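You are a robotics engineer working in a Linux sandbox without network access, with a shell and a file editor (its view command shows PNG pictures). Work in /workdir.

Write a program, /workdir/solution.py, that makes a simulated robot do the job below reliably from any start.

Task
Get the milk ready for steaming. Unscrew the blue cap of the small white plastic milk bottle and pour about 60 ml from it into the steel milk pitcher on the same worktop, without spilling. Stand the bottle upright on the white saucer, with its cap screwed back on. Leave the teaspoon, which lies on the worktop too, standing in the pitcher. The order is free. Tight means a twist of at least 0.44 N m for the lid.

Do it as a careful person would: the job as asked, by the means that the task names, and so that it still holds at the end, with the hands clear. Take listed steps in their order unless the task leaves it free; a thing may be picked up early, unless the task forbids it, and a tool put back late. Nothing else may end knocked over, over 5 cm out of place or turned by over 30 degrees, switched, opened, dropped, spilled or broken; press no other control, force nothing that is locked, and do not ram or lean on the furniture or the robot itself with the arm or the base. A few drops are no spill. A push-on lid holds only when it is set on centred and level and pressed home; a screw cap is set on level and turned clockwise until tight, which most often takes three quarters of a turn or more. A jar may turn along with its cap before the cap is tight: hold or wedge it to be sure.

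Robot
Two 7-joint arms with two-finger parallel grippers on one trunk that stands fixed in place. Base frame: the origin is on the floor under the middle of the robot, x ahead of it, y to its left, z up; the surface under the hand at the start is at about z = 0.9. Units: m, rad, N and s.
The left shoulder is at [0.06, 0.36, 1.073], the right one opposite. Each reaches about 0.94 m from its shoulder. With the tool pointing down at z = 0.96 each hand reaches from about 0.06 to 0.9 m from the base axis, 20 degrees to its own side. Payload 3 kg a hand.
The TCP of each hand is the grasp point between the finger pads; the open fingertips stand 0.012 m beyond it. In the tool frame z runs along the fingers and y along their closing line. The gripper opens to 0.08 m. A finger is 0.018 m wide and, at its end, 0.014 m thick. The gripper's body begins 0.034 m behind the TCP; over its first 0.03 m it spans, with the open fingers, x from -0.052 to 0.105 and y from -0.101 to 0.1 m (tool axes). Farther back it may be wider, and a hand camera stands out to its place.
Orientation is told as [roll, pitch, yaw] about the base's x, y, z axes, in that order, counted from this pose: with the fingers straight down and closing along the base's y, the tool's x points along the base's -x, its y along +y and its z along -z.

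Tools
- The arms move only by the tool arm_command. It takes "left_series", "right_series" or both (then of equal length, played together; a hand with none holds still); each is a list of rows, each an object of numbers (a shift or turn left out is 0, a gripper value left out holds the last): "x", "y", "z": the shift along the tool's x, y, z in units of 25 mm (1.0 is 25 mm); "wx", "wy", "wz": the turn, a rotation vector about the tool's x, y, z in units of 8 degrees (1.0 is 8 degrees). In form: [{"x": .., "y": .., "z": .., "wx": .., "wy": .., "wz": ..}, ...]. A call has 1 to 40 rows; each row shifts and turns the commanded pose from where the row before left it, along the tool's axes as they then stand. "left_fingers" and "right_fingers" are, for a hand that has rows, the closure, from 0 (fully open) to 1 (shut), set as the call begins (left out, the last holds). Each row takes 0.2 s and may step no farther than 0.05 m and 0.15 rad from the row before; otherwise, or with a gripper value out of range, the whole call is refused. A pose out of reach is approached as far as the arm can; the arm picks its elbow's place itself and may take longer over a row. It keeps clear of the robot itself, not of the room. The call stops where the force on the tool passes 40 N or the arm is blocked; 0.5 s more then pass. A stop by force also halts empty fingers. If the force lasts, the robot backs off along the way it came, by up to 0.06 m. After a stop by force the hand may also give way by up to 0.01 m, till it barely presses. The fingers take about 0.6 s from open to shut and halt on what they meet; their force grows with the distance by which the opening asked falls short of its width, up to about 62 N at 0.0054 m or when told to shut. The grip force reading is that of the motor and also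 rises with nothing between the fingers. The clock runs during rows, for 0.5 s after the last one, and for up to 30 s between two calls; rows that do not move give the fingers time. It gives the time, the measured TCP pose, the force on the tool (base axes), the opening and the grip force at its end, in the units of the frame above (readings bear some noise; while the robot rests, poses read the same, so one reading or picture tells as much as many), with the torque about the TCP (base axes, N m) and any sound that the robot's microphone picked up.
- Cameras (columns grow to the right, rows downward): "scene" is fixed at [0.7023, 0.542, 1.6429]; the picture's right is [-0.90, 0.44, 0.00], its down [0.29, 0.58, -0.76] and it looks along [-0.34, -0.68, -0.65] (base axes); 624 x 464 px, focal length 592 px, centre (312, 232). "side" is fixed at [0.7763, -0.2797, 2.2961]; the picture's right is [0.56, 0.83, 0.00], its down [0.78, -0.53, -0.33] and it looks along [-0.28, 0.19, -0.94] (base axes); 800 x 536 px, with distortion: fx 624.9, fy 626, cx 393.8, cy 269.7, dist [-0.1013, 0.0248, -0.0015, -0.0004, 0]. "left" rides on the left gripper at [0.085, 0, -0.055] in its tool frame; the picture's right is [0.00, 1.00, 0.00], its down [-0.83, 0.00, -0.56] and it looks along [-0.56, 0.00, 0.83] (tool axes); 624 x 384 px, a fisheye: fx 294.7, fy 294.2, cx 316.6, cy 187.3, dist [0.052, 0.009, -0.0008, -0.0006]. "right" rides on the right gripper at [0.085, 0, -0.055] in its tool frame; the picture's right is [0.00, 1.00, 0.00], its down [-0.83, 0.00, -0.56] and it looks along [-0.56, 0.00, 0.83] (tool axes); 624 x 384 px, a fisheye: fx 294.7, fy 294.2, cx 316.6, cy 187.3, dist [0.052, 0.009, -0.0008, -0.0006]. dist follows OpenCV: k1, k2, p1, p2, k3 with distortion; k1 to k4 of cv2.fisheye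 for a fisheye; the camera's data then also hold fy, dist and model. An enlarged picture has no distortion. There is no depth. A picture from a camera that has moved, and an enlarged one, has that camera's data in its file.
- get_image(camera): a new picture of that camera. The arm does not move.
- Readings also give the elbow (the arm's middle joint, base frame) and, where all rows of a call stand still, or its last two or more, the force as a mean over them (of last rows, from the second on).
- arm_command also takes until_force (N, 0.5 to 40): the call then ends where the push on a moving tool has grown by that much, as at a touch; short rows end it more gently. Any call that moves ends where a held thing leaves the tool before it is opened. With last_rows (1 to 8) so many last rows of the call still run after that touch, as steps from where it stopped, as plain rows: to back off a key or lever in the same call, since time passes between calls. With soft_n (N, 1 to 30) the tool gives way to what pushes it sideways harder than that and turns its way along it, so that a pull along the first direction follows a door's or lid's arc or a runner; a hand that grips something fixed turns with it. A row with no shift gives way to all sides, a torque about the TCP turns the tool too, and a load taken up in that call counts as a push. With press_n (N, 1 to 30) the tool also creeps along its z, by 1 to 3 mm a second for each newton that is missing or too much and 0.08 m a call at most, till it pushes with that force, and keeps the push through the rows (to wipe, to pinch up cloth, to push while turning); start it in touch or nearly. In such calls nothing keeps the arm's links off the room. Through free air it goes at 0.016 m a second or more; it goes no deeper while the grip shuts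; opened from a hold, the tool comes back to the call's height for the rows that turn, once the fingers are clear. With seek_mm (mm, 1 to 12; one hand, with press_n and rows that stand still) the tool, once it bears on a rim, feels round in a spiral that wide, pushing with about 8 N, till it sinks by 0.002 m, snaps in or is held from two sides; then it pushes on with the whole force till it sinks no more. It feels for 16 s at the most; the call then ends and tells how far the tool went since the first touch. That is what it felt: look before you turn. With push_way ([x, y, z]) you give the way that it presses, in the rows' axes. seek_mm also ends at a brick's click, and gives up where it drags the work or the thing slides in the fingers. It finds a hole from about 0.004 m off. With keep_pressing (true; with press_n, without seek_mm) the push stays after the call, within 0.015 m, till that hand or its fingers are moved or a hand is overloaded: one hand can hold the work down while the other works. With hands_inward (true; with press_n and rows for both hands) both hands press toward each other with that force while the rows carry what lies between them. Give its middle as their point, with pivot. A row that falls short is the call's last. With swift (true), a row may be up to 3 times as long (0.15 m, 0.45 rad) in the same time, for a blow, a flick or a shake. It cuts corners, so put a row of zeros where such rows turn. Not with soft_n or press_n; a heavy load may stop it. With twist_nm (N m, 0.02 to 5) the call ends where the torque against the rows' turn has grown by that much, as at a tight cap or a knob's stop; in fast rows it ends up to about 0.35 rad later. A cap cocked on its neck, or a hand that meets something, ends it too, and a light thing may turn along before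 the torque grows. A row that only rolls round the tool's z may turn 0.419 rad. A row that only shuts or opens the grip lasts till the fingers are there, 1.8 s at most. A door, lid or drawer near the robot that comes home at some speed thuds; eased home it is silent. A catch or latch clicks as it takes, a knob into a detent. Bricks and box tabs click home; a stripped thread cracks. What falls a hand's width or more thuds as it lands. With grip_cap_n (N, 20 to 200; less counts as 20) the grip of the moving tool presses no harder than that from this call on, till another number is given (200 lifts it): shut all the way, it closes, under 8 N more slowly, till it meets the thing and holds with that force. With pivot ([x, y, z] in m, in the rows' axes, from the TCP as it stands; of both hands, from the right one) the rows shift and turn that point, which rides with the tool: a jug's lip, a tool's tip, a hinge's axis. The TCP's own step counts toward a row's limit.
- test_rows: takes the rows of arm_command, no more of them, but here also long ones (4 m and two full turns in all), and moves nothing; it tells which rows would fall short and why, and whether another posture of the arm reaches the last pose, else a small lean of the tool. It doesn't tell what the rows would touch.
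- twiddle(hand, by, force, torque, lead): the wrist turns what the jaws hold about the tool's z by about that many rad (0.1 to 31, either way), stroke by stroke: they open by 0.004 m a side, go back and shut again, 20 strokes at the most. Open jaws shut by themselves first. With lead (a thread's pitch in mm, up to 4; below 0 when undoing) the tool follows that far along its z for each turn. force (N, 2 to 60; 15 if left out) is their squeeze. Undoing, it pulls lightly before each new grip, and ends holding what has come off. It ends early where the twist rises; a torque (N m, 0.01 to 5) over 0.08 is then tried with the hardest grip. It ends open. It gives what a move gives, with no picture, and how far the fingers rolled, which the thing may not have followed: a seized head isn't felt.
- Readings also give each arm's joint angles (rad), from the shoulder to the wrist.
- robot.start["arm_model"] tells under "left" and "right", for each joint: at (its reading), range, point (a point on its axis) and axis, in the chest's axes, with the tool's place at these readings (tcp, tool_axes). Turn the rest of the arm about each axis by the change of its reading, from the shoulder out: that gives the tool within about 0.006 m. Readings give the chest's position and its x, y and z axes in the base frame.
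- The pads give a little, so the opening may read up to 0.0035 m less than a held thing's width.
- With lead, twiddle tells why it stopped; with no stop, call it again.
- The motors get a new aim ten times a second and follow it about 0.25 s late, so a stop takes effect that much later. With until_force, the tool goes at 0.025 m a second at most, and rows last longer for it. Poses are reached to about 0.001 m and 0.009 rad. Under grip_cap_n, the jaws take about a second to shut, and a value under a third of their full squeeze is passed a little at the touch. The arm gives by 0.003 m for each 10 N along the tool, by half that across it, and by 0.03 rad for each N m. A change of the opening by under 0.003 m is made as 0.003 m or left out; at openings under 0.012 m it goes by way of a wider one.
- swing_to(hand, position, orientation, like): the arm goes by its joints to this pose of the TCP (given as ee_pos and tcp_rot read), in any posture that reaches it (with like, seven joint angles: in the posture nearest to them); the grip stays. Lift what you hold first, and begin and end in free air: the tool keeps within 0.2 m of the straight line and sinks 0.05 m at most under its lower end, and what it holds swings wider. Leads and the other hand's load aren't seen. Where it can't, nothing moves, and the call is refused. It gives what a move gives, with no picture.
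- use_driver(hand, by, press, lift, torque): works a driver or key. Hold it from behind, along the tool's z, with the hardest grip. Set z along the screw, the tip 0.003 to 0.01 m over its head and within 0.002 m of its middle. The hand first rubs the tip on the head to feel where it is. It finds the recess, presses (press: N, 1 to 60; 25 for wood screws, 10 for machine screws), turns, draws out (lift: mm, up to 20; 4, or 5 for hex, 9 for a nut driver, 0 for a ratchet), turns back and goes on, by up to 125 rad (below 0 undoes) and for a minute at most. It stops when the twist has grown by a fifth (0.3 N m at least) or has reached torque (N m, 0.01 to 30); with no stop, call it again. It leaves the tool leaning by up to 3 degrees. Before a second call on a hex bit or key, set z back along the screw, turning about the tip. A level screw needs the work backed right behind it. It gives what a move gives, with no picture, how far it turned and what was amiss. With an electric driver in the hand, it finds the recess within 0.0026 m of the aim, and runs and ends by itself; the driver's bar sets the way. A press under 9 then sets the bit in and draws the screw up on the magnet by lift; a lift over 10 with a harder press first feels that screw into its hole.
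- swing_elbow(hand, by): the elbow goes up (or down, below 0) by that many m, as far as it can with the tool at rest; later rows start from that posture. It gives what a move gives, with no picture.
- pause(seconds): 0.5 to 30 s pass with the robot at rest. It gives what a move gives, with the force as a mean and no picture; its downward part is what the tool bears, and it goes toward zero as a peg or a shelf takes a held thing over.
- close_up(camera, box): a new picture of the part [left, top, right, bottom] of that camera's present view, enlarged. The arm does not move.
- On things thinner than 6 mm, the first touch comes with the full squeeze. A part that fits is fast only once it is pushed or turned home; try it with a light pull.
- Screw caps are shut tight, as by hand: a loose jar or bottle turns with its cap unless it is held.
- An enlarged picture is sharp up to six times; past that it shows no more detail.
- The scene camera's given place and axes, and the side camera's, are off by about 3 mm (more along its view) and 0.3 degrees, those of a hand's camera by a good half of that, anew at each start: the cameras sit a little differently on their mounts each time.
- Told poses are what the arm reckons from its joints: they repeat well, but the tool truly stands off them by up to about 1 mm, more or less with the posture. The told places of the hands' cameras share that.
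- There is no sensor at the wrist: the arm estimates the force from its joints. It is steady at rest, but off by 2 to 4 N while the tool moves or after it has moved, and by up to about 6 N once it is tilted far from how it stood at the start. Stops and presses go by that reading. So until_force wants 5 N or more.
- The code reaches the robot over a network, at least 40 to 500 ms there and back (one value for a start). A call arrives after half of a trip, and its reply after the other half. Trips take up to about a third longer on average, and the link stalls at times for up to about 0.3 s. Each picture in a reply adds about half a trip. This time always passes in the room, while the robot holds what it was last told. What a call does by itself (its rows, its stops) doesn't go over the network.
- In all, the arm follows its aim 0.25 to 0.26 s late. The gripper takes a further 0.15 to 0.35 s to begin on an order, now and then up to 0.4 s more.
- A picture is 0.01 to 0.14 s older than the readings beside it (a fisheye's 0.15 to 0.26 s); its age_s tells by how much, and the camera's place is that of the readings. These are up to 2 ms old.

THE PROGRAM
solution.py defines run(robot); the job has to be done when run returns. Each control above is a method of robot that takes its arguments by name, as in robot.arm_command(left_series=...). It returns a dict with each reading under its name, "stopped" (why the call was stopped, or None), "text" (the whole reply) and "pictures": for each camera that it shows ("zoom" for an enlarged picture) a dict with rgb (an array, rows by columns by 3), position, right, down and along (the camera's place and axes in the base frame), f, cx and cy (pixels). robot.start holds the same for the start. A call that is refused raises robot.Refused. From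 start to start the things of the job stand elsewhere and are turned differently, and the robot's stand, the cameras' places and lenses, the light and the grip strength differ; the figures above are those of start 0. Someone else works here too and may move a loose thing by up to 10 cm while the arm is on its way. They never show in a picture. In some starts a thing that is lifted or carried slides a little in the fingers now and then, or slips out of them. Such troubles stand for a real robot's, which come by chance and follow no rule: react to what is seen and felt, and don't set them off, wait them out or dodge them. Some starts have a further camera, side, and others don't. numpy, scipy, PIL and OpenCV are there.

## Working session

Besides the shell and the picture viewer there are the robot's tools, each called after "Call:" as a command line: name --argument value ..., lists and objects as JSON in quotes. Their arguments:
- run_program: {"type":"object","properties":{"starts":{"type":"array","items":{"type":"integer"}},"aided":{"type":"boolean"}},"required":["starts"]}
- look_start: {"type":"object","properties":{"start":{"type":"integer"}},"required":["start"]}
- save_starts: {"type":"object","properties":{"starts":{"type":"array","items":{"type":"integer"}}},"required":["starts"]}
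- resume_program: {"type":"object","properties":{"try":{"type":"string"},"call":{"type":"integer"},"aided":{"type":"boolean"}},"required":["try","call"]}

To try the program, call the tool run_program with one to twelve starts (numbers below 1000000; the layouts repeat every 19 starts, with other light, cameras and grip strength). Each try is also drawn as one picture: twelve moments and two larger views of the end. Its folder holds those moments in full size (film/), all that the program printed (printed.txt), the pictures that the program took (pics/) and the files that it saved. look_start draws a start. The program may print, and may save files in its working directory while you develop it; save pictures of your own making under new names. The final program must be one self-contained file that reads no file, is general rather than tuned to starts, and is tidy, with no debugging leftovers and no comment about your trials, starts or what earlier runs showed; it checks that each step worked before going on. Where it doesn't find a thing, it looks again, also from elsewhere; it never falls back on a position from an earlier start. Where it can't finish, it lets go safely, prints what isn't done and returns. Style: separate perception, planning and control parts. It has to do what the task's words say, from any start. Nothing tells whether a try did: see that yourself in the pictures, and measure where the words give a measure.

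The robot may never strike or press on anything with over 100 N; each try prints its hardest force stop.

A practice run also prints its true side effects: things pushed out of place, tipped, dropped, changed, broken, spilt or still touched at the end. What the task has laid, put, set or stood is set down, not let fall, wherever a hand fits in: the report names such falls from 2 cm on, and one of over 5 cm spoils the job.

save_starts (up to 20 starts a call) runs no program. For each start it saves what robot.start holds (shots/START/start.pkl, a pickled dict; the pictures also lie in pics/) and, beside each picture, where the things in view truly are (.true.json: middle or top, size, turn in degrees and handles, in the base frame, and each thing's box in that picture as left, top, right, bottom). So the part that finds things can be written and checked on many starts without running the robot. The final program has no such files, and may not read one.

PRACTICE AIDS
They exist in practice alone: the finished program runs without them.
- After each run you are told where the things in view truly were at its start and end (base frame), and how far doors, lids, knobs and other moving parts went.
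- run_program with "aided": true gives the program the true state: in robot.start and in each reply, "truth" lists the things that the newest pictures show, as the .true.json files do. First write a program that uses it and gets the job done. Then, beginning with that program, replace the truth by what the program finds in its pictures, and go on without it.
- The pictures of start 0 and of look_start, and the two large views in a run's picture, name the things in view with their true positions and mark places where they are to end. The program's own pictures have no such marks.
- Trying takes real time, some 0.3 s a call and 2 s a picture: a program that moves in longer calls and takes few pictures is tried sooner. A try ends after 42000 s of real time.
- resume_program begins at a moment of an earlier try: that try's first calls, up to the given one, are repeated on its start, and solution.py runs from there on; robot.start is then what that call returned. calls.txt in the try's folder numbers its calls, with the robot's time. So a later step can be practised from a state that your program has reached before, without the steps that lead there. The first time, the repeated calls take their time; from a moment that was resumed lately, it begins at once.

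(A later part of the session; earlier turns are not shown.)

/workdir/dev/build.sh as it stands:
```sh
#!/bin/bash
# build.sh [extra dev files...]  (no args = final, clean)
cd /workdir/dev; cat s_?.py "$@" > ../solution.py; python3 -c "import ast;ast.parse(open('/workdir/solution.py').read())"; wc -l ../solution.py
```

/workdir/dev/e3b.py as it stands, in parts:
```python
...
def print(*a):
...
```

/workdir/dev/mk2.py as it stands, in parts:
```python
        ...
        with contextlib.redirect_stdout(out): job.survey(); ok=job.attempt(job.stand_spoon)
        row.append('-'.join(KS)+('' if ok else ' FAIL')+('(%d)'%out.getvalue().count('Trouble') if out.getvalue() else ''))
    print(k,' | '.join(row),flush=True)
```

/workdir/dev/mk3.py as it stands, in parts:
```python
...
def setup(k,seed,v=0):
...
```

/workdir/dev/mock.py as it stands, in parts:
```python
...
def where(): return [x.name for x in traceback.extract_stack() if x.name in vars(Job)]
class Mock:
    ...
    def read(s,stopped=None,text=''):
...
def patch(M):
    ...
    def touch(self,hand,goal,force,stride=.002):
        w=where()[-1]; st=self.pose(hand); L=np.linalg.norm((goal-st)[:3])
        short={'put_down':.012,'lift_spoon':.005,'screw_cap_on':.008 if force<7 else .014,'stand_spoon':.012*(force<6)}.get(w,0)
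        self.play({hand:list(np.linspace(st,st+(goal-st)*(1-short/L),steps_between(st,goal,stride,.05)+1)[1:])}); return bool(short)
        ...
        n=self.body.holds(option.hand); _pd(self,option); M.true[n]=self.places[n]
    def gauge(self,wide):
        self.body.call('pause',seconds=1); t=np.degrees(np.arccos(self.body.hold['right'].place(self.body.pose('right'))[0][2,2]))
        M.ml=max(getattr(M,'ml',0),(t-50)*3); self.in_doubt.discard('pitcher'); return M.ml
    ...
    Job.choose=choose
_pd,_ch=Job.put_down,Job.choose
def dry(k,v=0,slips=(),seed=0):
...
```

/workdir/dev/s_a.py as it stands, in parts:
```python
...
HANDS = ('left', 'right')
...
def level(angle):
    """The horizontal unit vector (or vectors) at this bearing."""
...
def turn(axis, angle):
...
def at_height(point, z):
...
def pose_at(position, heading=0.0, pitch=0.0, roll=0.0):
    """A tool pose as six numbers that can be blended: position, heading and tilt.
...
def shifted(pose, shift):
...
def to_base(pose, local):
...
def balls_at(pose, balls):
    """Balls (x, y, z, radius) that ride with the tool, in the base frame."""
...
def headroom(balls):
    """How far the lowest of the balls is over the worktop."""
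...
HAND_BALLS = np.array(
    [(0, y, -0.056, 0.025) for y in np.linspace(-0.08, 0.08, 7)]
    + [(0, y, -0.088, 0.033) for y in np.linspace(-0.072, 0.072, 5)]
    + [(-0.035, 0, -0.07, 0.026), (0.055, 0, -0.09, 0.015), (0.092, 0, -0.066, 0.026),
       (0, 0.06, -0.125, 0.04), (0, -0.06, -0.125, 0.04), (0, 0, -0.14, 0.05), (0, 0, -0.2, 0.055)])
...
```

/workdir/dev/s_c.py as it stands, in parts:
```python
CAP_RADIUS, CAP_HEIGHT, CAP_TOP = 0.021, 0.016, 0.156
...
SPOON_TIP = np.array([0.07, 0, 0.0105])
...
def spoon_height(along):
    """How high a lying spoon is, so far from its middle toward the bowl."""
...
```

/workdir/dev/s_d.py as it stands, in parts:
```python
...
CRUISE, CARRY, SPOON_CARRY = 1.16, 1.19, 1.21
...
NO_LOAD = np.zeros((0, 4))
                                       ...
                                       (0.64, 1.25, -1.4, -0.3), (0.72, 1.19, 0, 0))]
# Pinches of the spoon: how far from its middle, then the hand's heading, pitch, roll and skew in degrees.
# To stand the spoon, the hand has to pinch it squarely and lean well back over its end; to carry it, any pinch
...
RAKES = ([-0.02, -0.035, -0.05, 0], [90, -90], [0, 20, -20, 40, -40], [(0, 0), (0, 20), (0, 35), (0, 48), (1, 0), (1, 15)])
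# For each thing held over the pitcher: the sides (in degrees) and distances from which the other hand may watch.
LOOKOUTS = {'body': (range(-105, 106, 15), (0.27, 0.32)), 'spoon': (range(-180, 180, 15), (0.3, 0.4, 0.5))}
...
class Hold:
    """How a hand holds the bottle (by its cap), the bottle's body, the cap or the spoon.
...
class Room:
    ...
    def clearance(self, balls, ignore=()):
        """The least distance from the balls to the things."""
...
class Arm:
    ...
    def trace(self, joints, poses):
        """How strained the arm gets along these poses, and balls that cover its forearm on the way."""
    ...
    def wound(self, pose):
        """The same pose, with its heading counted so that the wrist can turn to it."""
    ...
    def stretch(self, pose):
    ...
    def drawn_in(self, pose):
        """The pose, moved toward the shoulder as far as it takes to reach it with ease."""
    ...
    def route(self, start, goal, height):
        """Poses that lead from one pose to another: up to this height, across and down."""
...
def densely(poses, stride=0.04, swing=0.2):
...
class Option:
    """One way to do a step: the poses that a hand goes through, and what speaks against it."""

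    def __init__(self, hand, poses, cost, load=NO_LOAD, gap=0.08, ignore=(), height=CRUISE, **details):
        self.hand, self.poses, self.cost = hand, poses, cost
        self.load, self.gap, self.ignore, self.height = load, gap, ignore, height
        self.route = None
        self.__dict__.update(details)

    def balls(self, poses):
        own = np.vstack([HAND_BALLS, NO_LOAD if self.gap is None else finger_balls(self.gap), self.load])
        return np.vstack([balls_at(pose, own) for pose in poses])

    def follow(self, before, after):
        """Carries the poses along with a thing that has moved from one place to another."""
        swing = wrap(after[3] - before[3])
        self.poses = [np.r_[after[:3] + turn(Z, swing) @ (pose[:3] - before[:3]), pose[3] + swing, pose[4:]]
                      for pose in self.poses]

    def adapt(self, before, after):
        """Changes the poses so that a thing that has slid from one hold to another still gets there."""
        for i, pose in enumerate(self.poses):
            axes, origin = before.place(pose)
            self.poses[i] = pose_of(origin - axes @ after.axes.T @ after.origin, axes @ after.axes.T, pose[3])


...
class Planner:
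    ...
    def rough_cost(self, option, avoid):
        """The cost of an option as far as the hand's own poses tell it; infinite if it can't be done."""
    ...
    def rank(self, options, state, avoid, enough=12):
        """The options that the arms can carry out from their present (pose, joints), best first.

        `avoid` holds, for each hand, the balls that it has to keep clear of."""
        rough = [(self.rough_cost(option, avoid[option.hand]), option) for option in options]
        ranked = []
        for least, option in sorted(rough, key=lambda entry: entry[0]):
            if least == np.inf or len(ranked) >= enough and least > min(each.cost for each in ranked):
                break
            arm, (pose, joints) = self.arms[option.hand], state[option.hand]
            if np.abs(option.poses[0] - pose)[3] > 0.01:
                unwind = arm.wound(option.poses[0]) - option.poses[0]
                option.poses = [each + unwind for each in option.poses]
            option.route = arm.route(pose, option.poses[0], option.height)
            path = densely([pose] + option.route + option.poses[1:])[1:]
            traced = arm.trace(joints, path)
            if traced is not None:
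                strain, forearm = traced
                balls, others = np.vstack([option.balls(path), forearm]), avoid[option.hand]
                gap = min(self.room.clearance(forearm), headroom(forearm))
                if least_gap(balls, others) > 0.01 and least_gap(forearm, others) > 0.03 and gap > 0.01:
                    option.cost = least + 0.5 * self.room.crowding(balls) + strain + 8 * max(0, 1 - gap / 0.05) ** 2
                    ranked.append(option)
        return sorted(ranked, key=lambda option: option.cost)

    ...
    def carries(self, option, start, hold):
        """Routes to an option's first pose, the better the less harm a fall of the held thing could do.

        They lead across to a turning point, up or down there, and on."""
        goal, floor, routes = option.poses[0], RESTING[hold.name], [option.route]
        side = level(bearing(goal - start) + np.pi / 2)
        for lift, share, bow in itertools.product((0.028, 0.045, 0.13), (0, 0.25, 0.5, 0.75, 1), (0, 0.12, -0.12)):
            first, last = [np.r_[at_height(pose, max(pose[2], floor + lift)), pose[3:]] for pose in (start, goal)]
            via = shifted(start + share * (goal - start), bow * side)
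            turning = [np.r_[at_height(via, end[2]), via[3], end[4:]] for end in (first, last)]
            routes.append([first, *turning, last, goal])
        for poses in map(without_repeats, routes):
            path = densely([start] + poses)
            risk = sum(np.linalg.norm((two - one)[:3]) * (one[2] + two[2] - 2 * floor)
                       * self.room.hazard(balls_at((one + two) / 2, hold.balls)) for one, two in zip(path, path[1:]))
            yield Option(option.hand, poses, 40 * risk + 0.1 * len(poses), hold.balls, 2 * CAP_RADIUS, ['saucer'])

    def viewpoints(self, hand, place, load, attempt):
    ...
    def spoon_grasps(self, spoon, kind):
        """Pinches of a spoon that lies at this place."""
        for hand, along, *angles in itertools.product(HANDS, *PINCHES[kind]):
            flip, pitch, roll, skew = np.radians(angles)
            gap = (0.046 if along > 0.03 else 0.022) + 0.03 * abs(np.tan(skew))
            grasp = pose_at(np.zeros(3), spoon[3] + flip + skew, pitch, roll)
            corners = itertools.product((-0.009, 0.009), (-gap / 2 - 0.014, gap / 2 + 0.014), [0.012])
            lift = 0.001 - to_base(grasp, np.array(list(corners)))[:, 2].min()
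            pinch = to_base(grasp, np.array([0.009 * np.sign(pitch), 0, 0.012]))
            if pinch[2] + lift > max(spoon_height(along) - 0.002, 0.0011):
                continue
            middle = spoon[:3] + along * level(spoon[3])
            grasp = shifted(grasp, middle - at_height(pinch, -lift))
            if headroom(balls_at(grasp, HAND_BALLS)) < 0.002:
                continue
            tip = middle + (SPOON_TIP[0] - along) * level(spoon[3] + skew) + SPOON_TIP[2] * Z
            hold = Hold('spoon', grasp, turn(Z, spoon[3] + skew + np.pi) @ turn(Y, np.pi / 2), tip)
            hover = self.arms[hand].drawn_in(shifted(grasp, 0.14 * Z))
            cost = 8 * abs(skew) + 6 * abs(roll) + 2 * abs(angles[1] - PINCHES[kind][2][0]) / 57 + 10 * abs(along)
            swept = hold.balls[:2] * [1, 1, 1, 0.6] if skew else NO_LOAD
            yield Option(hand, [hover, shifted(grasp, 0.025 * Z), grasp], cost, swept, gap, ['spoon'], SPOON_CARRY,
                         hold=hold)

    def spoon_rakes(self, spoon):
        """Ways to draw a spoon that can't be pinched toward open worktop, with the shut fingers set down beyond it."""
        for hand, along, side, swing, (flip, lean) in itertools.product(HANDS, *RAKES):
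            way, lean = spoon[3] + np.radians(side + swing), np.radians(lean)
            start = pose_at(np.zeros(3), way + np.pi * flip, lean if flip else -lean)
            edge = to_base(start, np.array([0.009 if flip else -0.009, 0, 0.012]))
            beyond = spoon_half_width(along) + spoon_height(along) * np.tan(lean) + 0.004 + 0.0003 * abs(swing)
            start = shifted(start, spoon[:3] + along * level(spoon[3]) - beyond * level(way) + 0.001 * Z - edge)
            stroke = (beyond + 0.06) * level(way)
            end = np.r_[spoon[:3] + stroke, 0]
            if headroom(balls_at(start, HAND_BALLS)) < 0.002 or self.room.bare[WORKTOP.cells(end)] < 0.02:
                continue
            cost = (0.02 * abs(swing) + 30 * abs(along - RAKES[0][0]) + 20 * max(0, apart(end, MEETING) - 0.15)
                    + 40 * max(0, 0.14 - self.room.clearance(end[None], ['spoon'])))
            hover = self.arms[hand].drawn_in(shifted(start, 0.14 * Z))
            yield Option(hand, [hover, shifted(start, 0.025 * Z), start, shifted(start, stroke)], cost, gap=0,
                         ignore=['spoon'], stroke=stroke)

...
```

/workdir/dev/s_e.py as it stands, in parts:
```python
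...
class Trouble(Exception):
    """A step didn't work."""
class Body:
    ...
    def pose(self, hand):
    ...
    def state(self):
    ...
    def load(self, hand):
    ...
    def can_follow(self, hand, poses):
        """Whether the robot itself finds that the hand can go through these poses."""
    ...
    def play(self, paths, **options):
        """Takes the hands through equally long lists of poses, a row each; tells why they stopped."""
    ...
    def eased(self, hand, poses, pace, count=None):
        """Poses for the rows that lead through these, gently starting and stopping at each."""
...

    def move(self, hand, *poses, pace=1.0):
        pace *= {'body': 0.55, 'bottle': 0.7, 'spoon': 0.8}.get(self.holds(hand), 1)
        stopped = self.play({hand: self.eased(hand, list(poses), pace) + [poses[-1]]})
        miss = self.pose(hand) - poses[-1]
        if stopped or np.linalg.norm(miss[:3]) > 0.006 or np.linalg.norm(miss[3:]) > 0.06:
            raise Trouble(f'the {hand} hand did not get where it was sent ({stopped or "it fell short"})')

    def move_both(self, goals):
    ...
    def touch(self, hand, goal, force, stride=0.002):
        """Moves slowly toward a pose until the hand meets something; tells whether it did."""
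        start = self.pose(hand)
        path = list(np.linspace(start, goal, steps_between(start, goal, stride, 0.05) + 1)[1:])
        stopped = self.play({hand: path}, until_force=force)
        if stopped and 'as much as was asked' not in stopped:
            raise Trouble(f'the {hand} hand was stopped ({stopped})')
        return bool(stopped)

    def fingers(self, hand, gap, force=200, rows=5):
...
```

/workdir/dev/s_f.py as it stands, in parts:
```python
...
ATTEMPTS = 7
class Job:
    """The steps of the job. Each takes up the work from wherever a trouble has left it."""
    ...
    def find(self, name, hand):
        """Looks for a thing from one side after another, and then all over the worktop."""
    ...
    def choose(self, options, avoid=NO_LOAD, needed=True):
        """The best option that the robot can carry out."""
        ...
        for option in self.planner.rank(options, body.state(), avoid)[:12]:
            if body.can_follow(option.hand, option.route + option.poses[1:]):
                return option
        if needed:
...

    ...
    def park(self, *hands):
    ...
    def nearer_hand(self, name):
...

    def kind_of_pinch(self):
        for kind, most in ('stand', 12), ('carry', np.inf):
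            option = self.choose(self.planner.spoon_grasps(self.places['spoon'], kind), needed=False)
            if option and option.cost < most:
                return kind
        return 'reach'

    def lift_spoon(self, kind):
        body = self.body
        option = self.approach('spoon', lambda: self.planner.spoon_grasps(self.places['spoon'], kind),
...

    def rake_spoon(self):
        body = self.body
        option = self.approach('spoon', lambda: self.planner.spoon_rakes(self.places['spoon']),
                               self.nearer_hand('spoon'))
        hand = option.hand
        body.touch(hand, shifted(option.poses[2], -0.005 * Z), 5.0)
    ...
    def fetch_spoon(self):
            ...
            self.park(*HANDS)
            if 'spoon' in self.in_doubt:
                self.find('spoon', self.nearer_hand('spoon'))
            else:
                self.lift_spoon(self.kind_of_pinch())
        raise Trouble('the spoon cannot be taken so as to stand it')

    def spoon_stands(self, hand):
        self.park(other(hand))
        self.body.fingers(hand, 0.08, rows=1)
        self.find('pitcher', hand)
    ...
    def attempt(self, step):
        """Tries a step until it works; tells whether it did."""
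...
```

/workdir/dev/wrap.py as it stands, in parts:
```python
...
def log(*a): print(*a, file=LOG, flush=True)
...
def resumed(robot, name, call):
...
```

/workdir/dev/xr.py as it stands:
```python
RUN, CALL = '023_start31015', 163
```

```bash
cd /workdir/dev; mkdir -p bak8; cp s_?.py bak8/; python3 - <<'EOF'
import re
d=open('s_d.py').read(); f=open('s_f.py').read()
old=d[d.index("# Pinches of the spoon:"):d.index("# For each thing held over the pitcher")]
new='''# Pinches of the spoon: how far from its middle, then the hand's heading, pitch and roll in degrees.
# To stand the spoon, the hand has to lean well back over its end; to carry it, any pinch will do.
# A spoon that lies almost out of reach is taken by its nearer end.
PINCHES = {'stand': ([-0.032], [180], [-35, -42, -28], [0]),
           'carry': ([-0.02, -0.005, 0.01], [0, 180], [0, 15, -15, 30, -30, 42, -42], [0, 10, -10, 20, -20]),
           'reach': ([-0.06, -0.05, -0.035, 0.045, 0.056], [0, 180], [35, 42, 48, -35, -42], [0, 5, -5])}
# Rakes of the spoon: how far from its middle, the side of the stroke and its swing in degrees, and for the hand
# whether it faces back and by how many degrees it leans into the stroke.
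RAKES = ([-0.02, -0.01, -0.035, -0.05], [90, -90], [0, 20, -20, 40, -40],
         [(False, 0), (False, 20), (False, 35), (False, 48), (True, 0), (True, 15)])
'''
d=d.replace(old,new)
old=d[d.index("            flip, pitch, roll, skew = np.radians(angles)"):d.index("    def spoon_rakes")]
new='''            flip, pitch, roll = np.radians(angles)
            gap = 0.046 if along > 0.03 else 0.022
            grasp = pose_at(np.zeros(3), spoon[3] + flip, pitch, roll)
            corners = itertools.product((-0.009, 0.009), (-gap / 2 - 0.014, gap / 2 + 0.014), [0.012])
            lift = 0.001 - to_base(grasp, np.array(list(corners)))[:, 2].min()
            pinch = to_base(grasp, np.array([0.009 * np.sign(pitch), 0, 0.012]))
            if pinch[2] + lift > max(spoon_height(along) - 0.002, 0.0011):
                continue
            grasp = shifted(grasp, spoon[:3] + along * level(spoon[3]) - at_height(pinch, -lift))
            if headroom(balls_at(grasp, HAND_BALLS)) < 0.002:
                continue
            tip = spoon[:3] + turn(Z, spoon[3]) @ SPOON_TIP
            hold = Hold('spoon', grasp, turn(Z, spoon[3] + np.pi) @ turn(Y, np.pi / 2), tip)
            hover = self.arms[hand].drawn_in(shifted(grasp, 0.14 * Z))
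            cost = 6 * abs(roll) + 2 * abs(angles[1] - PINCHES[kind][2][0]) / 57 + 10 * abs(along)
            yield Option(hand, [hover, shifted(grasp, 0.025 * Z), grasp], cost, gap=gap, ignore=['spoon'],
                         height=SPOON_CARRY, hold=hold)

'''
d=d.replace(old,new)
old=f[f.index("    def kind_of_pinch(self):"):f.index("    def lift_spoon")]
new='''    def kind_of_pinch(self):
        """The most useful kind of pinch for which the spoon lies well; None if there is none."""
        for kind, most in ('stand', 12), ('carry', np.inf), ('reach', np.inf):
            option = self.choose(self.planner.spoon_grasps(self.places['spoon'], kind), needed=False)
            if option and option.cost < most:
                return kind
        return None

'''
f=f.replace(old,new)
f=f.replace('''            if 'spoon' in self.in_doubt:
                self.find('spoon', self.nearer_hand('spoon'))
            else:
                self.lift_spoon(self.kind_of_pinch())
''','''            if 'spoon' in self.in_doubt:
                self.find('spoon', self.nearer_hand('spoon'))
                continue
            kind = self.kind_of_pinch()
            if kind:
                self.lift_spoon(kind)
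            else:
                self.rake_spoon()
''')
open('s_d.py','w').write(d); open('s_f.py','w').write(f)
m=open('mock.py').read()
m=m.replace("short={'put_down':.012,","short={'rake_spoon':.005*(force<6),'put_down':.012,")
m=m.replace("    def gauge(self,wide):","""    def rake_spoon(self):
        _rs(self); o=LAST[0]; p=M.true['spoon']; side=np.sign(np.cross(level(p[3]),o.stroke)[2]); al=(o.poses[2][:3]-p[:3])@level(p[3])
        M.true['spoon']=p+np.r_[.85*o.stroke,-side*(.46+8*(-al-.02))]; M.rakes=getattr(M,'rakes',0)+1
    Job.rake_spoon=rake_spoon
    def gauge(self,wide):""")
m=m.replace("_pd,_ch=Job.put_down,Job.choose","""_pd,_ch,_rs=Job.put_down,Job.choose,Job.rake_spoon
LAST=[0]; _ap0=Job.approach
def _ap1(self,*x): LAST[0]=_ap0(self,*x); return LAST[0]
Job.approach=_ap1""")
open('mock.py','w').write(m)
m=open('mk2.py').read()
m=m.replace("row.append('-'.join(KS)+","row.append('R'*getattr(M,'rakes',0)+'-'.join(KS)+")
open('mk2.py','w').write(m)
EOF
./build.sh wrap.py; python3 names.py; (timeout 550 python3 mk2.py 'range(0,19,2)' '[0]' > out/f1.txt 2>&1 &  timeout 550 python3 mk2.py 'range(1,19,2)' '[0]' > out/f2.txt 2>&1; wait); cat out/f1.txt out/f2.txt
```

```text
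1945 ../solution.py
undefined set()
unused ['resumed', '__getattr__'] []
self? {'__dict__'}
long [1867, 1878, 1887, 1888, 1895, 1910, 1913, 1923, 1928, 1934, 1935]
0 s0
2 s6
4 s0
6 s0
8 c1-s0
10 s1
12 s2
14 c2-s1
16 c1-s0
18 s1
1 s0
3 s1
5 s0
7 c2-s0
9 s3
11 s1
13 c0-s2(1)
15 c0-s0
17 s0
```

```bash
cd /workdir/dev; python3 mk3.py '[(13,0)]' 1 3; (python3 mk2.py 'range(0,19,2)' 'range(1,13)' > out/f1.txt 2>&1 &  python3 mk2.py 'range(1,19,2)' 'range(1,13)' > out/f2.txt 2>&1 & ) 
```

```text
13 0 {'saucer': array([ 0.591, -0.061,  0.   ]), 'pitcher': array([ 0.519,  0.101, -2.12 ]), 'spoon': array([0.676, 0.123, 0.777])}
   fetch_spoon/kind_of_pinch None 0.0
   fetch_spoon/kind_of_pinch ('left', np.float64(0.0), array([ 0.672,  0.119,  0.913, -2.364,  0.   ,  0.   ])) 0.4
   lift_spoon/approach ('left', np.float64(0.0), array([ 0.672,  0.119,  0.913, -2.364,  0.   ,  0.   ])) 0.4
   fetch_spoon/put_aside ('left', np.float64(2.5), array([ 0.503, -0.244,  0.913, -0.938,  0.   ,  0.   ])) 0.4
   put_aside/go ('left', np.float64(14.9), [array([0.672, 0.119, 1.046]), array([ 0.436, -0.103,  1.046]), array([ 0.503, -0.244,  1.046]), array([ 0.503, -0.244,  0.948])]) 0.2
   fetch_spoon/kind_of_pinch ('right', np.float64(1.7), array([ 0.518, -0.264,  0.916, -0.938,  0.   ,  0.489])) 0.1
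   lift_spoon/approach ('right', np.float64(1.7), array([ 0.518, -0.264,  0.916, -0.938,  0.   ,  0.489])) 0.1
   attempt/stand_spoon ('right', np.float64(1.7), array([ 0.512,  0.095,  1.004,  0.788,  0.   , -0.925])) 0.2
   stand_spoon/go ('right', np.float64(14.5), [array([ 0.518, -0.264,  0.961]), array([ 0.402, -0.075,  0.961]), array([ 0.402, -0.075,  1.128]), array([0.526, 0.109, 1.128])]) 0.5
   stand_spoon/watch_pitcher ('left', np.float64(5.8), array([ 0.444,  0.231,  1.256, -1.045,  0.   , -0.279])) 0.1
Trouble: the robot refused a call (step ['attempt', 'stand_spoon'] right row 0 0.070 {'x': 2.4553027154084286, 'y': 0.007761121439643481, 'z': 1.3783352655097914, 'wx': -0.03697143321373301, 'wy': 4.3805365035859874e-16, 'wz': -0.02785997323631105} {'left': np.float64(-1.044623042620544), 'right': np.float64(0.7820644091855901)})
   attempt/stand_spoon ('right', np.float64(2.7), array([ 0.51 ,  0.101,  1.004,  0.09 ,  0.   , -0.925])) 0.1
   stand_spoon/go ('right', np.float64(2.9), [array([0.524, 0.106, 1.124]), array([0.529, 0.102, 1.128])]) 0.2
   stand_spoon/watch_pitcher ('left', np.float64(5.7), array([ 0.599,  0.065,  1.177, -3.575,  0.   , -0.279])) 0.2
   spoon_stands/find ('right', np.float64(0.0), array([0.519, 0.101, 1.2  , 0.788, 0.   , 0.   ])) 0.0
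True
```

```bash
cd /workdir/dev; cat > mk5.py <<'EOF'
import sys; sys.argv=['x']; exec(open('/workdir/dev/mk3.py').read())
M,job=setup(13,0,0); ATTEMPTS=1
_ac=Mock.arm_command
def ac(s,**k):
    try: return _ac(s,**k)
    finally: print('/'.join(where()[-2:]), [(h[0],s.P[h][0],s.q[h]) for h in HANDS if h+'_series' in k], s.worst.get('unreach'))
Mock.arm_command=ac
job.attempt(job.stand_spoon); print(M.arms['right'].low,M.arms['right'].high)
EOF
python3 mk5.py | tail -12 | cut -c1-260
```

```text
lift_spoon/approach [('r', array([ 0.518, -0.264,  0.941]), array([-0.137,  0.098,  0.21 ,  2.297,  0.448,  1.067,  0.731]))] None
fetch_spoon/lift_spoon [('r', array([ 0.518, -0.264,  0.916]), array([-0.134,  0.147,  0.212,  2.308,  0.454,  1.009,  0.711]))] None
fetch_spoon/lift_spoon [('r', array([ 0.518, -0.264,  0.917]), array([-0.134,  0.147,  0.212,  2.308,  0.454,  1.009,  0.711]))] None
fetch_spoon/lift_spoon [('r', array([ 0.518, -0.264,  0.945]), array([-0.138,  0.092,  0.21 ,  2.295,  0.447,  1.076,  0.733]))] None
stand_spoon/go [('r', array([ 0.429, -0.035,  1.128]), array([-0.118, -0.7  ,  0.881,  2.686, -0.246,  0.185,  0.959]))] None
stand_spoon/go [('r', array([0.524, 0.106, 1.128]), array([-1.948, -0.068,  2.758,  2.255,  0.156, -0.101, -0.114]))] (-1.0, 'attempt/stand_spoon/go')
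watch_pitcher/go [('l', array([0.444, 0.231, 1.256]), array([ 0.803, -0.672, -0.402,  2.238, -0.095,  1.301, -0.578]))] (-1.0, 'attempt/stand_spoon/go')
attempt/stand_spoon [('r', array([0.524, 0.106, 1.128]), array([-1.948, -0.068,  2.758,  2.255,  0.156, -0.101, -0.114]))] (-1.0, 'attempt/stand_spoon/go')
attempt/stand_spoon [('r', array([0.524, 0.106, 1.124]), array([-1.99 , -0.072,  2.806,  2.258,  0.188, -0.11 , -0.143]))] (-1.0, 'attempt/stand_spoon/go')
attempt/stand_spoon [('r', array([0.524, 0.106, 1.124]), array([-1.99 , -0.072,  2.806,  2.258,  0.188, -0.11 , -0.143]))] (-1.0, 'attempt/stand_spoon/go')
Trouble: the robot refused a call (step ['attempt', 'stand_spoon'] right row 0 0.070 {'x': 2.4553027154084286, 'y': 0.007761121439643481, 'z': 1.3783352655097914, 'wx': -0.03697143321373301, 'wy': 4.3805365035859874e-16, 'wz': -0.02785997323631105} {'left': np
[-2.862 -1.728 -2.862  0.105 -2.862 -0.576 -3.648] [2.862 1.728 2.862 3.037 2.862 3.124 2.077]
```

```bash
cd /workdir/runs; ls -d *start108 *start13 *start51 2>/dev/null; grep "choose\|TROUBLE" 020_start108/log.txt | tail -12 | cut -c1-200; cat ../dev/out/f1.txt ../dev/out/f2.txt
```

```text
003_start13
009_start51
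020_start108
   choose ('left', array([ 0.59  , -0.0633,  1.2   , -0.6739,  0.    , -0.    ]), 0.0, 1) 0.2 s
   choose None 0.0 s
   choose ('left', array([ 0.6733,  0.1196,  0.913 , -2.3626,  0.    ,  0.    ]), 0.05, 3) 1.7 s
   choose ('left', array([ 0.6733,  0.1196,  0.913 , -2.3626,  0.    ,  0.    ]), 0.05, 3) 1.7 s
   choose ('left', array([ 0.4228, -0.1641,  0.913 , -0.9653,  0.    ,  0.    ]), 2.02, 3) 2.3 s
   choose ('left', array([ 0.4228, -0.1641,  0.948 , -0.9653,  0.    ,  0.    ]), 12.77, 4) 0.8 s
   choose ('left', array([ 0.4369, -0.1844,  0.9158, -0.9653,  0.    ,  0.4887]), 0.57, 3) 0.5 s
   choose ('left', array([ 0.4369, -0.1844,  0.9158, -0.9653,  0.    ,  0.4887]), 0.57, 3) 0.6 s
   choose ('left', array([ 0.5263,  0.1023,  1.0043, -2.96  ,  0.    , -0.925 ]), 0.96, 3) 0.9 s
   choose ('left', array([ 0.507 ,  0.0988,  1.1278, -2.96  ,  0.    , -0.925 ]), 10.92, 4) 1.1 s
   choose ('right', array([ 0.4666, -0.0402,  1.2558,  1.2288,  0.    , -0.2793]), 5.68, 1) 0.8 s
   choose ('left', array([ 0.5162,  0.1034,  1.2   , -0.5125,  0.    ,  0.    ]), 0.0, 1) 0.3 s
0 c2-s0 | c1-s2 | s0 | s0 | c4 FAIL(7) | c3-s2 | r4-s0 | s0 | s1 | s0 | c1-s1 | s0
1 s2 | s0 | s0 | s1 | s0 | c0-s0 | c0-s1 | s1 | s0 | s0 | s0 | s4
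```

```bash
cd /workdir/dev; sleep 500; cat out/f1.txt out/f2.txt
```

```text
0 c2-s0 | c1-s2 | s0 | s0 | c4 FAIL(7) | c3-s2 | r4-s0 | s0 | s1 | s0 | c1-s1 | s0
2 c3-s0 | s5 | c7-s0 | c1-s0 | s1 | c0-s0 | s2 | c0-s0 | s3 | c0-s0 | c2-s0 | c1-s0
4 s0 | s0 | s0 | s1 | s1 | s0 | s0 | s1 | s1 | s0 | s0 | c0-s0
6 s0 | s0 | s0 | s0 | s0 | s0 | s0 | s0 | s0 | s0 | s0 | s0
8 c0-s0 | c5-s0 | c2-s0 | c3-s0 | c1-s0 | c0-s0 | Rc2-s0 | c2-s0 | c1-s2 | c2-s0 | c5-s0 | c2-s0
10 s4 | c2-s1 | c0-s0 | s3 | c0-s3 | s1 | c0-s0 | s2 | s1 | c0-s0 | c0-s0 | s2
12 s1 | c0-s0 | s1 | c0-s0 | s0 | s1 | s1 | s3 | s0 | c0-s0 | c0-s0 | s1
14 c10-s0 | c3-s1 | s3 | c8-s1 | c9-s0 | c4-s1 | c1-s0 | s8 | c5-s0 | c2-s1 | c13-s0 | c7-s1
16 c3-s0 | c1-s1 | r7-s0 | c1-s0 | c5-s0 | c2-s0 | c1-s0 | r3-s0 | r3-s0 | c3-s1 | c1-s0 | c1-s0
18 s0 | s2 | c0-s0 | c0-s0 | c3-s1 | s2 | c0-s4 | c0-s0 | s0 | s2 | c0-s0 | s3
1 s2 | s0 | s0 | s1 | s0 | c0-s0 | c0-s1 | s1 | s0 | s0 | s0 | s4
3 s0 | s1 | s0 | s1 | s0 | c0-s0 | c0-s0 | c0-s3 | c0-s1 | s3 | s0 | s1
5 s0 | s0 | c0-s0 | s0 | s0 | s1 | c0-s0 | s0 | s0 | s0 | c0-s0 | s1
7 s1 | c1-s0 |  FAIL(7) | s0 | c3-s0 | Rc1-s0 | c2-s0 | c1-s0 | s0 | c0-s0 | c0-s0 | s4
9 c0-s0 | s2 | s0 | s8 | c0-s0 | s1 | s2 | s11 | s1 | s3 | s9 | s0
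11 s0 | s0 | s0 | s1 | s7 | s0 | s0 | c2-s2 | c0-s0 | s6 | s2 | s0
13 c2-s2 | s5 | s2 | c5-s0 | c0-s1 | c1-s2(1) | c0-s2 | c1-s1 | c0-s2 | c2-s2(1) | c0-s0 | c2-s2(1)
15 c0-s1 | c1-s0 | c0-s0 | c1-s0 | c0-s0 | c0-s0 | c1-s0 | c1-s0 | c0-s0 | c0-s0 | c0-s0 | c1-s0
17 s3 | s0 | s1 | c0-s1 | s0 | s0 | s0 | s1 | s0 | s0 | s0 | c0-s1
```

```bash
cd /workdir/dev; python3 mk3.py '[(0,5),(7,3)]' 1 2 | cut -c1-250
```

```text
0 5 {'saucer': array([ 0.658, -0.163,  0.   ]), 'pitcher': array([ 0.361,  0.079, -2.985]), 'spoon': array([ 0.682, -0.055,  0.041])}
   fetch_spoon/kind_of_pinch None 0.0
   fetch_spoon/kind_of_pinch ('left', np.float64(4.2), array([ 0.686, -0.051,  0.923, -3.101,  0.349, -0.262])) 0.4
   lift_spoon/approach ('left', np.float64(4.2), array([ 0.686, -0.051,  0.923, -3.101,  0.349, -0.262])) 0.4
   fetch_spoon/put_aside ('left', np.float64(1.0), array([ 0.576,  0.036,  0.923, -0.028,  0.349, -0.262])) 1.3
   put_aside/go ('left', np.float64(2.4), [array([ 0.686, -0.051,  0.951]), array([0.576, 0.036, 0.951]), array([0.576, 0.036, 0.958])]) 0.4
Trouble: the left hand did not get where it was sent (it fell short)
Trouble: the left hand did not get where it was sent (it fell short)
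False
7 3 {'saucer': array([ 0.768, -0.133,  0.   ]), 'pitcher': array([0.556, 0.197, 0.5  ]), 'spoon': array([0.953, 0.22 , 1.576])}
   fetch_spoon/kind_of_pinch None 0.0
   fetch_spoon/kind_of_pinch None 0.5
   fetch_spoon/kind_of_pinch None 0.2
Trouble: no clear way was found
   fetch_spoon/kind_of_pinch None 0.0
   fetch_spoon/kind_of_pinch None 0.5
   fetch_spoon/kind_of_pinch None 0.2
Trouble: no clear way was found
False
```

```bash
cd /workdir/dev; sed -i 's/setup(13,0,0); ATTEMPTS=1/setup(0,5,0); ATTEMPTS=2/' mk5.py; python3 mk5.py | tail -16 | cut -c1-260; python3 - <<'EOF'
import pickle
R=pickle.load(open('/workdir/runs/023_start31015/room.pkl','rb')); print(R['start']['arm_model']['left']['range'])
EOF
```

```text
lift_spoon/approach [('l', array([ 0.686, -0.051,  1.063]), array([ 0.551,  0.755, -0.142,  1.003,  0.53 ,  1.479, -2.731]))] None
lift_spoon/approach [('l', array([ 0.686, -0.051,  0.948]), array([ 0.567,  0.817, -0.133,  1.182,  0.559,  1.261, -2.834]))] None
fetch_spoon/lift_spoon [('l', array([ 0.686, -0.051,  0.923]), array([ 0.567,  0.845, -0.129,  1.197,  0.567,  1.222, -2.853]))] None
fetch_spoon/lift_spoon [('l', array([ 0.686, -0.051,  0.923]), array([ 0.567,  0.845, -0.129,  1.197,  0.567,  1.222, -2.853]))] None
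fetch_spoon/lift_spoon [('l', array([ 0.686, -0.051,  0.951]), array([ 0.567,  0.813, -0.133,  1.179,  0.557,  1.267, -2.831]))] None
put_aside/go [('l', array([0.579, 0.033, 0.951]), array([ 1.781,  0.835, -1.257,  1.991,  0.48 ,  0.831,  0.221]))] None
put_aside/go [('l', array([0.576, 0.036, 0.958]), array([ 1.79 ,  0.854, -1.284,  1.969,  0.481,  0.905,  0.309]))] None
put_down/put_down [('l', array([0.576, 0.036, 0.931]), array([ 1.761,  0.881, -1.234,  1.979,  0.51 ,  0.86 ,  0.31 ]))] None
put_down/put_down [('l', array([0.576, 0.036, 0.923]), array([ 1.753,  0.889, -1.22 ,  1.98 ,  0.518,  0.848,  0.31 ]))] None
put_down/put_down [('l', array([0.576, 0.036, 0.923]), array([ 1.753,  0.889, -1.22 ,  1.98 ,  0.518,  0.848,  0.31 ]))] None
put_down/put_down [('l', array([0.576, 0.036, 0.958]), array([ 1.79 ,  0.853, -1.284,  1.969,  0.48 ,  0.904,  0.309]))] None
park/travel [('l', array([0.395, 0.447, 1.393]), array([ 2.336,  0.553, -2.812,  1.726,  0.167,  1.909, -0.466]))] (-1.0, 'fetch_spoon/park/travel')
Trouble: the left hand did not get where it was sent (it fell short)
park/travel [('l', array([0.395, 0.447, 1.393]), array([ 2.336,  0.553, -2.812,  1.726,  0.167,  1.909, -0.466]))] (-1.0, 'fetch_spoon/park/travel')
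Trouble: the left hand did not get where it was sent (it fell short)
[-2.862 -1.728 -2.862  0.105 -2.862 -0.576 -3.648] [2.862 1.728 2.862 3.037 2.862 3.124 2.077]
[[-2.86234, 2.86234], [-1.72788, 1.72788], [-2.86234, 2.86234], [0.10472, 3.03687], [-2.86234, 2.86234], [-0.57596, 3.12414], [-3.64774, 2.07694]]
```

```bash
cd /workdir/dev; cat > mk6.py <<'EOF'
import sys; sys.argv=['x']; exec(open('/workdir/dev/mk3.py').read())
M,job=setup(7,3,0); job.park(*HANDS); P=job.planner
os_=[o for o in P.spoon_rakes(job.places['spoon']) if o.hand=='left']
rows=sorted(((max(P.arms['left'].stretch(p) for p in o.poses[1:]),P.rough_cost(o,NO_LOAD),o) for o in os_),key=lambda r:r[0])
for s,c,o in rows[:8]:
    print(round(s,3),c,o.poses[2],[round(P.arms['left'].stretch(p),3) for p in o.poses])
    if c<np.inf:
        arm=P.arms['left']; pose,j=job.body.state()['left']; un=arm.wound(o.poses[0])-o.poses[0]; ps=[p+un for p in o.poses]
        path=densely([pose]+arm.route(pose,ps[0],o.height)+ps[1:])[1:]; t=arm.trace(j,path); print('   ',t and (t[0],headroom(t[1]),P.room.clearance(t[1])))
EOF
python3 mk6.py
```

```text
7 3 {'saucer': array([ 0.768, -0.133,  0.   ]), 'pitcher': array([0.556, 0.197, 0.5  ]), 'spoon': array([0.953, 0.22 , 1.576])}
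0.712 5.233337380731392 [0.966 0.21  0.916 3.147 0.    0.838] [np.float64(0.7), np.float64(0.71), np.float64(0.712), np.float64(0.638)]
    (np.float64(1.386288490027752), np.float64(0.008474368455511416), np.float64(-0.011667943160280792))
0.713 4.959006024505388 [0.965 0.2   0.916 3.147 0.    0.838] [np.float64(0.695), np.float64(0.71), np.float64(0.713), np.float64(0.64)]
    (np.float64(1.243402168015951), np.float64(0.008489050099979134), np.float64(-0.01205770961513871))
0.713 5.449614088971946 [0.963 0.185 0.916 3.147 0.    0.838] [np.float64(0.696), np.float64(0.711), np.float64(0.713), np.float64(0.643)]
    (np.float64(1.0306824250011528), np.float64(0.008603192349134647), np.float64(-0.012462524320212186))
0.715 5.93160212188992 [0.961 0.17  0.916 3.147 0.    0.838] [np.float64(0.698), np.float64(0.713), np.float64(0.715), np.float64(0.647)]
    (np.float64(0.8223476555141158), np.float64(0.00880375664593036), np.float64(-0.012832376634480967))
0.718 inf [0.971 0.203 0.916 2.798 0.    0.838] [np.float64(0.696), np.float64(0.716), np.float64(0.718), np.float64(0.638)]
0.718 inf [0.97  0.193 0.916 2.798 0.    0.838] [np.float64(0.696), np.float64(0.716), np.float64(0.718), np.float64(0.639)]
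0.719 inf [0.968 0.179 0.916 2.798 0.    0.838] [np.float64(0.696), np.float64(0.716), np.float64(0.719), np.float64(0.642)]
0.72 inf [0.966 0.165 0.916 2.798 0.    0.838] [np.float64(0.698), np.float64(0.718), np.float64(0.72), np.float64(0.645)]
```

```bash
cd /workdir/dev; python3 - <<'EOF'
d=open('s_d.py').read(); e=open('s_e.py').read(); f=open('s_f.py').read()
d=d.replace('''    """One way to do a step: the poses that a hand goes through, and what speaks against it."""

    def __init__(self, hand, poses, cost, load=NO_LOAD, gap=0.08, ignore=(), height=CRUISE, **details):
        self.hand, self.poses, self.cost = hand, poses, cost
        self.load, self.gap, self.ignore, self.height = load, gap, ignore, height
        self.route = None
''','''    """One way to do a step: the poses that a hand goes through, and what speaks against it.

    `route` leads to the first of the poses; `onward` are poses that have to stay in reach after the last."""

    def __init__(self, hand, poses, cost, load=NO_LOAD, gap=0.08, ignore=(), height=CRUISE, **details):
        self.hand, self.poses, self.cost = hand, poses, cost
        self.load, self.gap, self.ignore, self.height = load, gap, ignore, height
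        self.route, self.onward = [], []
''')
d=d.replace("            traced = arm.trace(joints, path)\n","            traced = arm.trace(joints, path + densely(path[-1:] + option.onward)[1:])\n")
d=d.replace("""            yield Option(option.hand, poses, 40 * risk + 0.1 * len(poses), hold.balls, 2 * CAP_RADIUS, ['saucer'])
""","""            yield Option(option.hand, poses, 40 * risk + 0.1 * len(poses), hold.balls, 2 * CAP_RADIUS, ['saucer'],
                         onward=option.poses[1:])
""")
f=f.replace("body.can_follow(option.hand, option.route + option.poses[1:])","body.can_follow(option.hand, option.route + option.poses[1:] + option.onward)")
e=e.replace("""        if stopped and 'as much as was asked' not in stopped:
            raise Trouble(f'the {hand} hand was stopped ({stopped})')
        return bool(stopped)
""","""        if stopped and 'as much as was asked' in stopped:
            return True
        self.check_arrival(hand, goal, stopped)
        return False
""")
e=e.replace("""        stopped = self.play({hand: self.eased(hand, list(poses), pace) + [poses[-1]]})
        miss = self.pose(hand) - poses[-1]
        if stopped or np.linalg.norm(miss[:3]) > 0.006 or np.linalg.norm(miss[3:]) > 0.06:
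            raise Trouble(f'the {hand} hand did not get where it was sent ({stopped or "it fell short"})')
""","""        self.check_arrival(hand, poses[-1], self.play({hand: self.eased(hand, list(poses), pace) + [poses[-1]]}))
""")
e=e.replace("""    def move(self, hand, *poses, pace=1.0):
""","""    def check_arrival(self, hand, goal, stopped):
        miss = self.pose(hand) - goal
        if stopped or np.linalg.norm(miss[:3]) > 0.006 or np.linalg.norm(miss[3:]) > 0.06:
            raise Trouble(f'the {hand} hand did not get where it was sent ({stopped or "it fell short"})')

    def move(self, hand, *poses, pace=1.0):
""")
open('s_d.py','w').write(d); open('s_e.py','w').write(e); open('s_f.py','w').write(f)
EOF
grep -h "until_force" ../runs/02[013]*/log.txt | grep -v STOP | awk '{print $3}' | sort | uniq -c; grep -h "until_force" ../runs/02[013]*/log.txt | grep STOP | awk '{print $3, $6}' | sort | uniq -c;  grep -h "until_force" ../runs/02[013]*/log.txt | grep -v STOP | grep "lift_spoon\|screw_cap\|until_force: 5" | cut -c1-220 | head -20
```

```text
     36 attempt/stand_spoon
     69 bring_bottle/lift
      1 fetch_spoon/lift_spoon
      1 open_bottle/raise_fallen_bottle
     36 attempt/stand_spoon 5.0,
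     36 close_bottle/screw_cap_on 6.0,
     36 close_bottle/screw_cap_on 8.0,
     54 fetch_spoon/lift_spoon 5.0,
     40 put_aside/put_down 7.0,
     36 stand_bottle/put_down 7.0,
226 t=410.7 fetch_spoon/lift_spoon arm_command {until_force: 5.0, left: 16} | l [0.9337, 0.1708, 0.9202] [-0.187, -0.521, 0.358] F[-0.6, -4.4, 2.9] g0.0469 0.0 el[0.37, 0.29, 1.11] 
```

```bash
cd /workdir/dev; python3 - <<'EOF'
e=open('s_e.py').read()
e=e.replace("def check_arrival(self, hand, goal, stopped):","def check_arrival(self, hand, goal, stopped, slack=0.006):")
e=e.replace("np.linalg.norm(miss[:3]) > 0.006 or","np.linalg.norm(miss[:3]) > slack or")
e=e.replace("self.check_arrival(hand, goal, stopped)\n","self.check_arrival(hand, goal, stopped, 0.01)\n")
open('s_e.py','w').write(e)
EOF
cat > x6.py <<'EOF'
def run(robot):
    try:
        job = resumed(robot, RUN, CALL); body = job.body
        job.park(*HANDS)
        job.rake_spoon()
        for step in [job.stand_spoon, job.let_go]: print(step.__name__, job.attempt(step))
    except Exception: log(traceback.format_exc()); print(traceback.format_exc()[-300:])
EOF
echo "RUN, CALL = '023_start31016', 159" > xr.py; ./build.sh wrap.py xr.py x6.py; python3 names.py | head -3; python3 mk3.py '[(13,0),(0,5)]' 1 2 | cut -c1-200
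```

```text
1959 ../solution.py
undefined set()
unused ['__getattr__'] []
self? {'__dict__'}
13 0 {'saucer': array([ 0.591, -0.061,  0.   ]), 'pitcher': array([ 0.519,  0.101, -2.12 ]), 'spoon': array([0.676, 0.123, 0.777])}
   fetch_spoon/kind_of_pinch None 0.0
   fetch_spoon/kind_of_pinch ('left', np.float64(0.0), array([ 0.672,  0.119,  0.913, -2.364,  0.   ,  0.   ])) 0.4
   lift_spoon/approach ('left', np.float64(0.0), array([ 0.672,  0.119,  0.913, -2.364,  0.   ,  0.   ])) 0.4
   fetch_spoon/put_aside ('left', np.float64(2.5), array([ 0.503, -0.244,  0.913, -0.938,  0.   ,  0.   ])) 0.4
   put_aside/go ('left', np.float64(14.9), [array([0.672, 0.119, 1.046]), array([ 0.436, -0.103,  1.046]), array([ 0.503, -0.244,  1.046]), array([ 0.503, -0.244,  0.948])]) 0.2
   fetch_spoon/kind_of_pinch ('right', np.float64(1.7), array([ 0.518, -0.264,  0.916, -0.938,  0.   ,  0.489])) 0.1
   lift_spoon/approach ('right', np.float64(1.7), array([ 0.518, -0.264,  0.916, -0.938,  0.   ,  0.489])) 0.1
   attempt/stand_spoon ('right', np.float64(1.7), array([ 0.512,  0.095,  1.004,  0.788,  0.   , -0.925])) 0.2
   stand_spoon/go ('right', np.float64(23.5), [array([ 0.518, -0.264,  1.046]), array([ 0.518, -0.264,  1.128]), array([0.526, 0.109, 1.128])]) 0.5
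   stand_spoon/watch_pitcher ('left', np.float64(5.8), array([ 0.444,  0.231,  1.256, -1.045,  0.   , -0.279])) 0.1
   spoon_stands/find ('right', np.float64(1.7), array([ 0.519,  0.101,  1.2  ,  0.788,  0.   , -0.   ])) 0.0
True
0 5 {'saucer': array([ 0.658, -0.163,  0.   ]), 'pitcher': array([ 0.361,  0.079, -2.985]), 'spoon': array([ 0.682, -0.055,  0.041])}
   fetch_spoon/kind_of_pinch None 0.0
   fetch_spoon/kind_of_pinch ('left', np.float64(4.2), array([ 0.686, -0.051,  0.923, -3.101,  0.349, -0.262])) 0.3
   lift_spoon/approach ('left', np.float64(4.2), array([ 0.686, -0.051,  0.923, -3.101,  0.349, -0.262])) 0.3
   fetch_spoon/put_aside ('left', np.float64(1.0), array([ 0.576,  0.036,  0.923, -0.028,  0.349, -0.262])) 1.2
   put_aside/go ('left', np.float64(2.4), [array([ 0.686, -0.051,  0.951]), array([0.576, 0.036, 0.951]), array([0.576, 0.036, 0.958])]) 0.4
Trouble: the left hand did not get where it was sent (it fell short)
Trouble: the left hand did not get where it was sent (it fell short)
False
```

Call:
resume_program --try "023_start31016" --call 159 --aided true

```text
start 31016: the program ran to its end; ended at 435 s after 74 calls; force stops 0; side effects: none; picture: runs/025_start31016/film.png
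truly, at the start (base frame, m): milk bottle middle [0.403, -0.24, 0.976], turned -176.0 degrees; milk pitcher middle [0.543, -0.085, 0.948], turned 113.0 degrees; saucer middle [0.714, -0.177, 0.909], turned 90.0 degrees; teaspoon middle [0.863, 0.18, 0.907], turned -118.0 degrees; lid middle [0.403, -0.24, 1.048], turned -176.0 degrees; chocolate syrup lid middle [0.338, -0.484, 1.104], turned to 163.0 degrees (shut 0.0, open 165.0); stemmed glass middle [0.405, -0.415, 0.981], turned 90.0 degrees; steam wand middle [0.521, 0.375, 1.104], turned to 42.0 degrees (shut 0.0, open 65.0); syrup cap middle [0.403, -0.619, 1.202], turned 130.0 degrees; shot glass middle [0.561, -0.459, 0.934], turned 20.0 degrees; power button middle [0.545, 0.455, 1.164], slid to -0.0 (shut 0.0, open 0.002); espresso button middle [0.571, 0.467, 1.164], slid to -0.0 (shut 0.0, open 0.002); chocolate syrup bottle middle [0.357, -0.523, 1.003], turned 116.0 degrees; shot glass middle [0.513, -0.53, 0.934], turned 130.0 degrees; steam dial middle [0.587, 0.465, 1.123], turned to 0.0 degrees (shut 0.0, open -60.0); long coffee button middle [0.596, 0.479, 1.164], slid to -0.0 (shut 0.0, open 0.002)
truly, at the end (base frame, m): milk bottle middle [0.714, -0.177, 0.987], turned 154.0 degrees; milk pitcher middle [0.543, -0.085, 0.948], turned 113.0 degrees; saucer middle [0.714, -0.177, 0.909], turned 90.0 degrees; teaspoon middle [0.534, -0.08, 0.968], turned 81.0 degrees; syrup cap middle [0.403, -0.619, 1.202], turned 130.0 degrees; hopper lid middle [0.51, 0.656, 1.222], turned 25.0 degrees; chocolate syrup lid middle [0.338, -0.484, 1.104], turned to 163.0 degrees (shut 0.0, open 165.0); power button middle [0.545, 0.455, 1.164], slid to -0.0 (shut 0.0, open 0.002); espresso button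 middle [0.571, 0.467, 1.164], slid to -0.0 (shut 0.0, open 0.002); long coffee button middle [0.596, 0.479, 1.164], slid to -0.0 (shut 0.0, open 0.002); rinse button middle [0.622, 0.49, 1.164], slid to -0.0 (shut 0.0, open 0.002); steam wand middle [0.521, 0.375, 1.104], turned to 42.0 degrees (shut 0.0, open 65.0); steam dial middle [0.587, 0.465, 1.123], turned to 0.0 degrees (shut 0.0, open -60.0); syrup bottle middle [0.403, -0.619, 1.054], turned 130.0 degrees; coffee machine middle [0.528, 0.593, 1.063], turned 25.0 degrees; chocolate syrup bottle middle [0.357, -0.523, 1.003], turned 116.0 degrees
truly, parts that move: chocolate syrup lid turns from 0 (shut) to 165 (open) degrees: 163 at the start, 163 to 163 on the way, 163 at the end; steam wand turns from 0 (shut) to 65 (open) degrees: 42 at the start, 42 to 42 on the way, 42 at the end; power button slides from 0 (shut) to 2 (open) mm: -0 at the start, -0 to -0 on the way, -0 at the end; espresso button slides from 0 (shut) to 2 (open) mm: -0 at the start, -0 to -0 on the way, -0 at the end; steam dial turns from 0 (shut) to -60 (open) degrees: 0 at the start, 0 to 0 on the way, 0 at the end; long coffee button slides from 0 (shut) to 2 (open) mm: -0 at the start, -0 to -0 on the way, -0 at the end; rinse button slides from 0 (shut) to 2 (open) mm: -0 at the start, -0 to -0 on the way, -0 at the end; top island drawer slides from 0 (shut) to 420 (open) mm: 0 at the start, 0 to 0 on the way, 0 at the end
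stand_spoon True
let_go True
```

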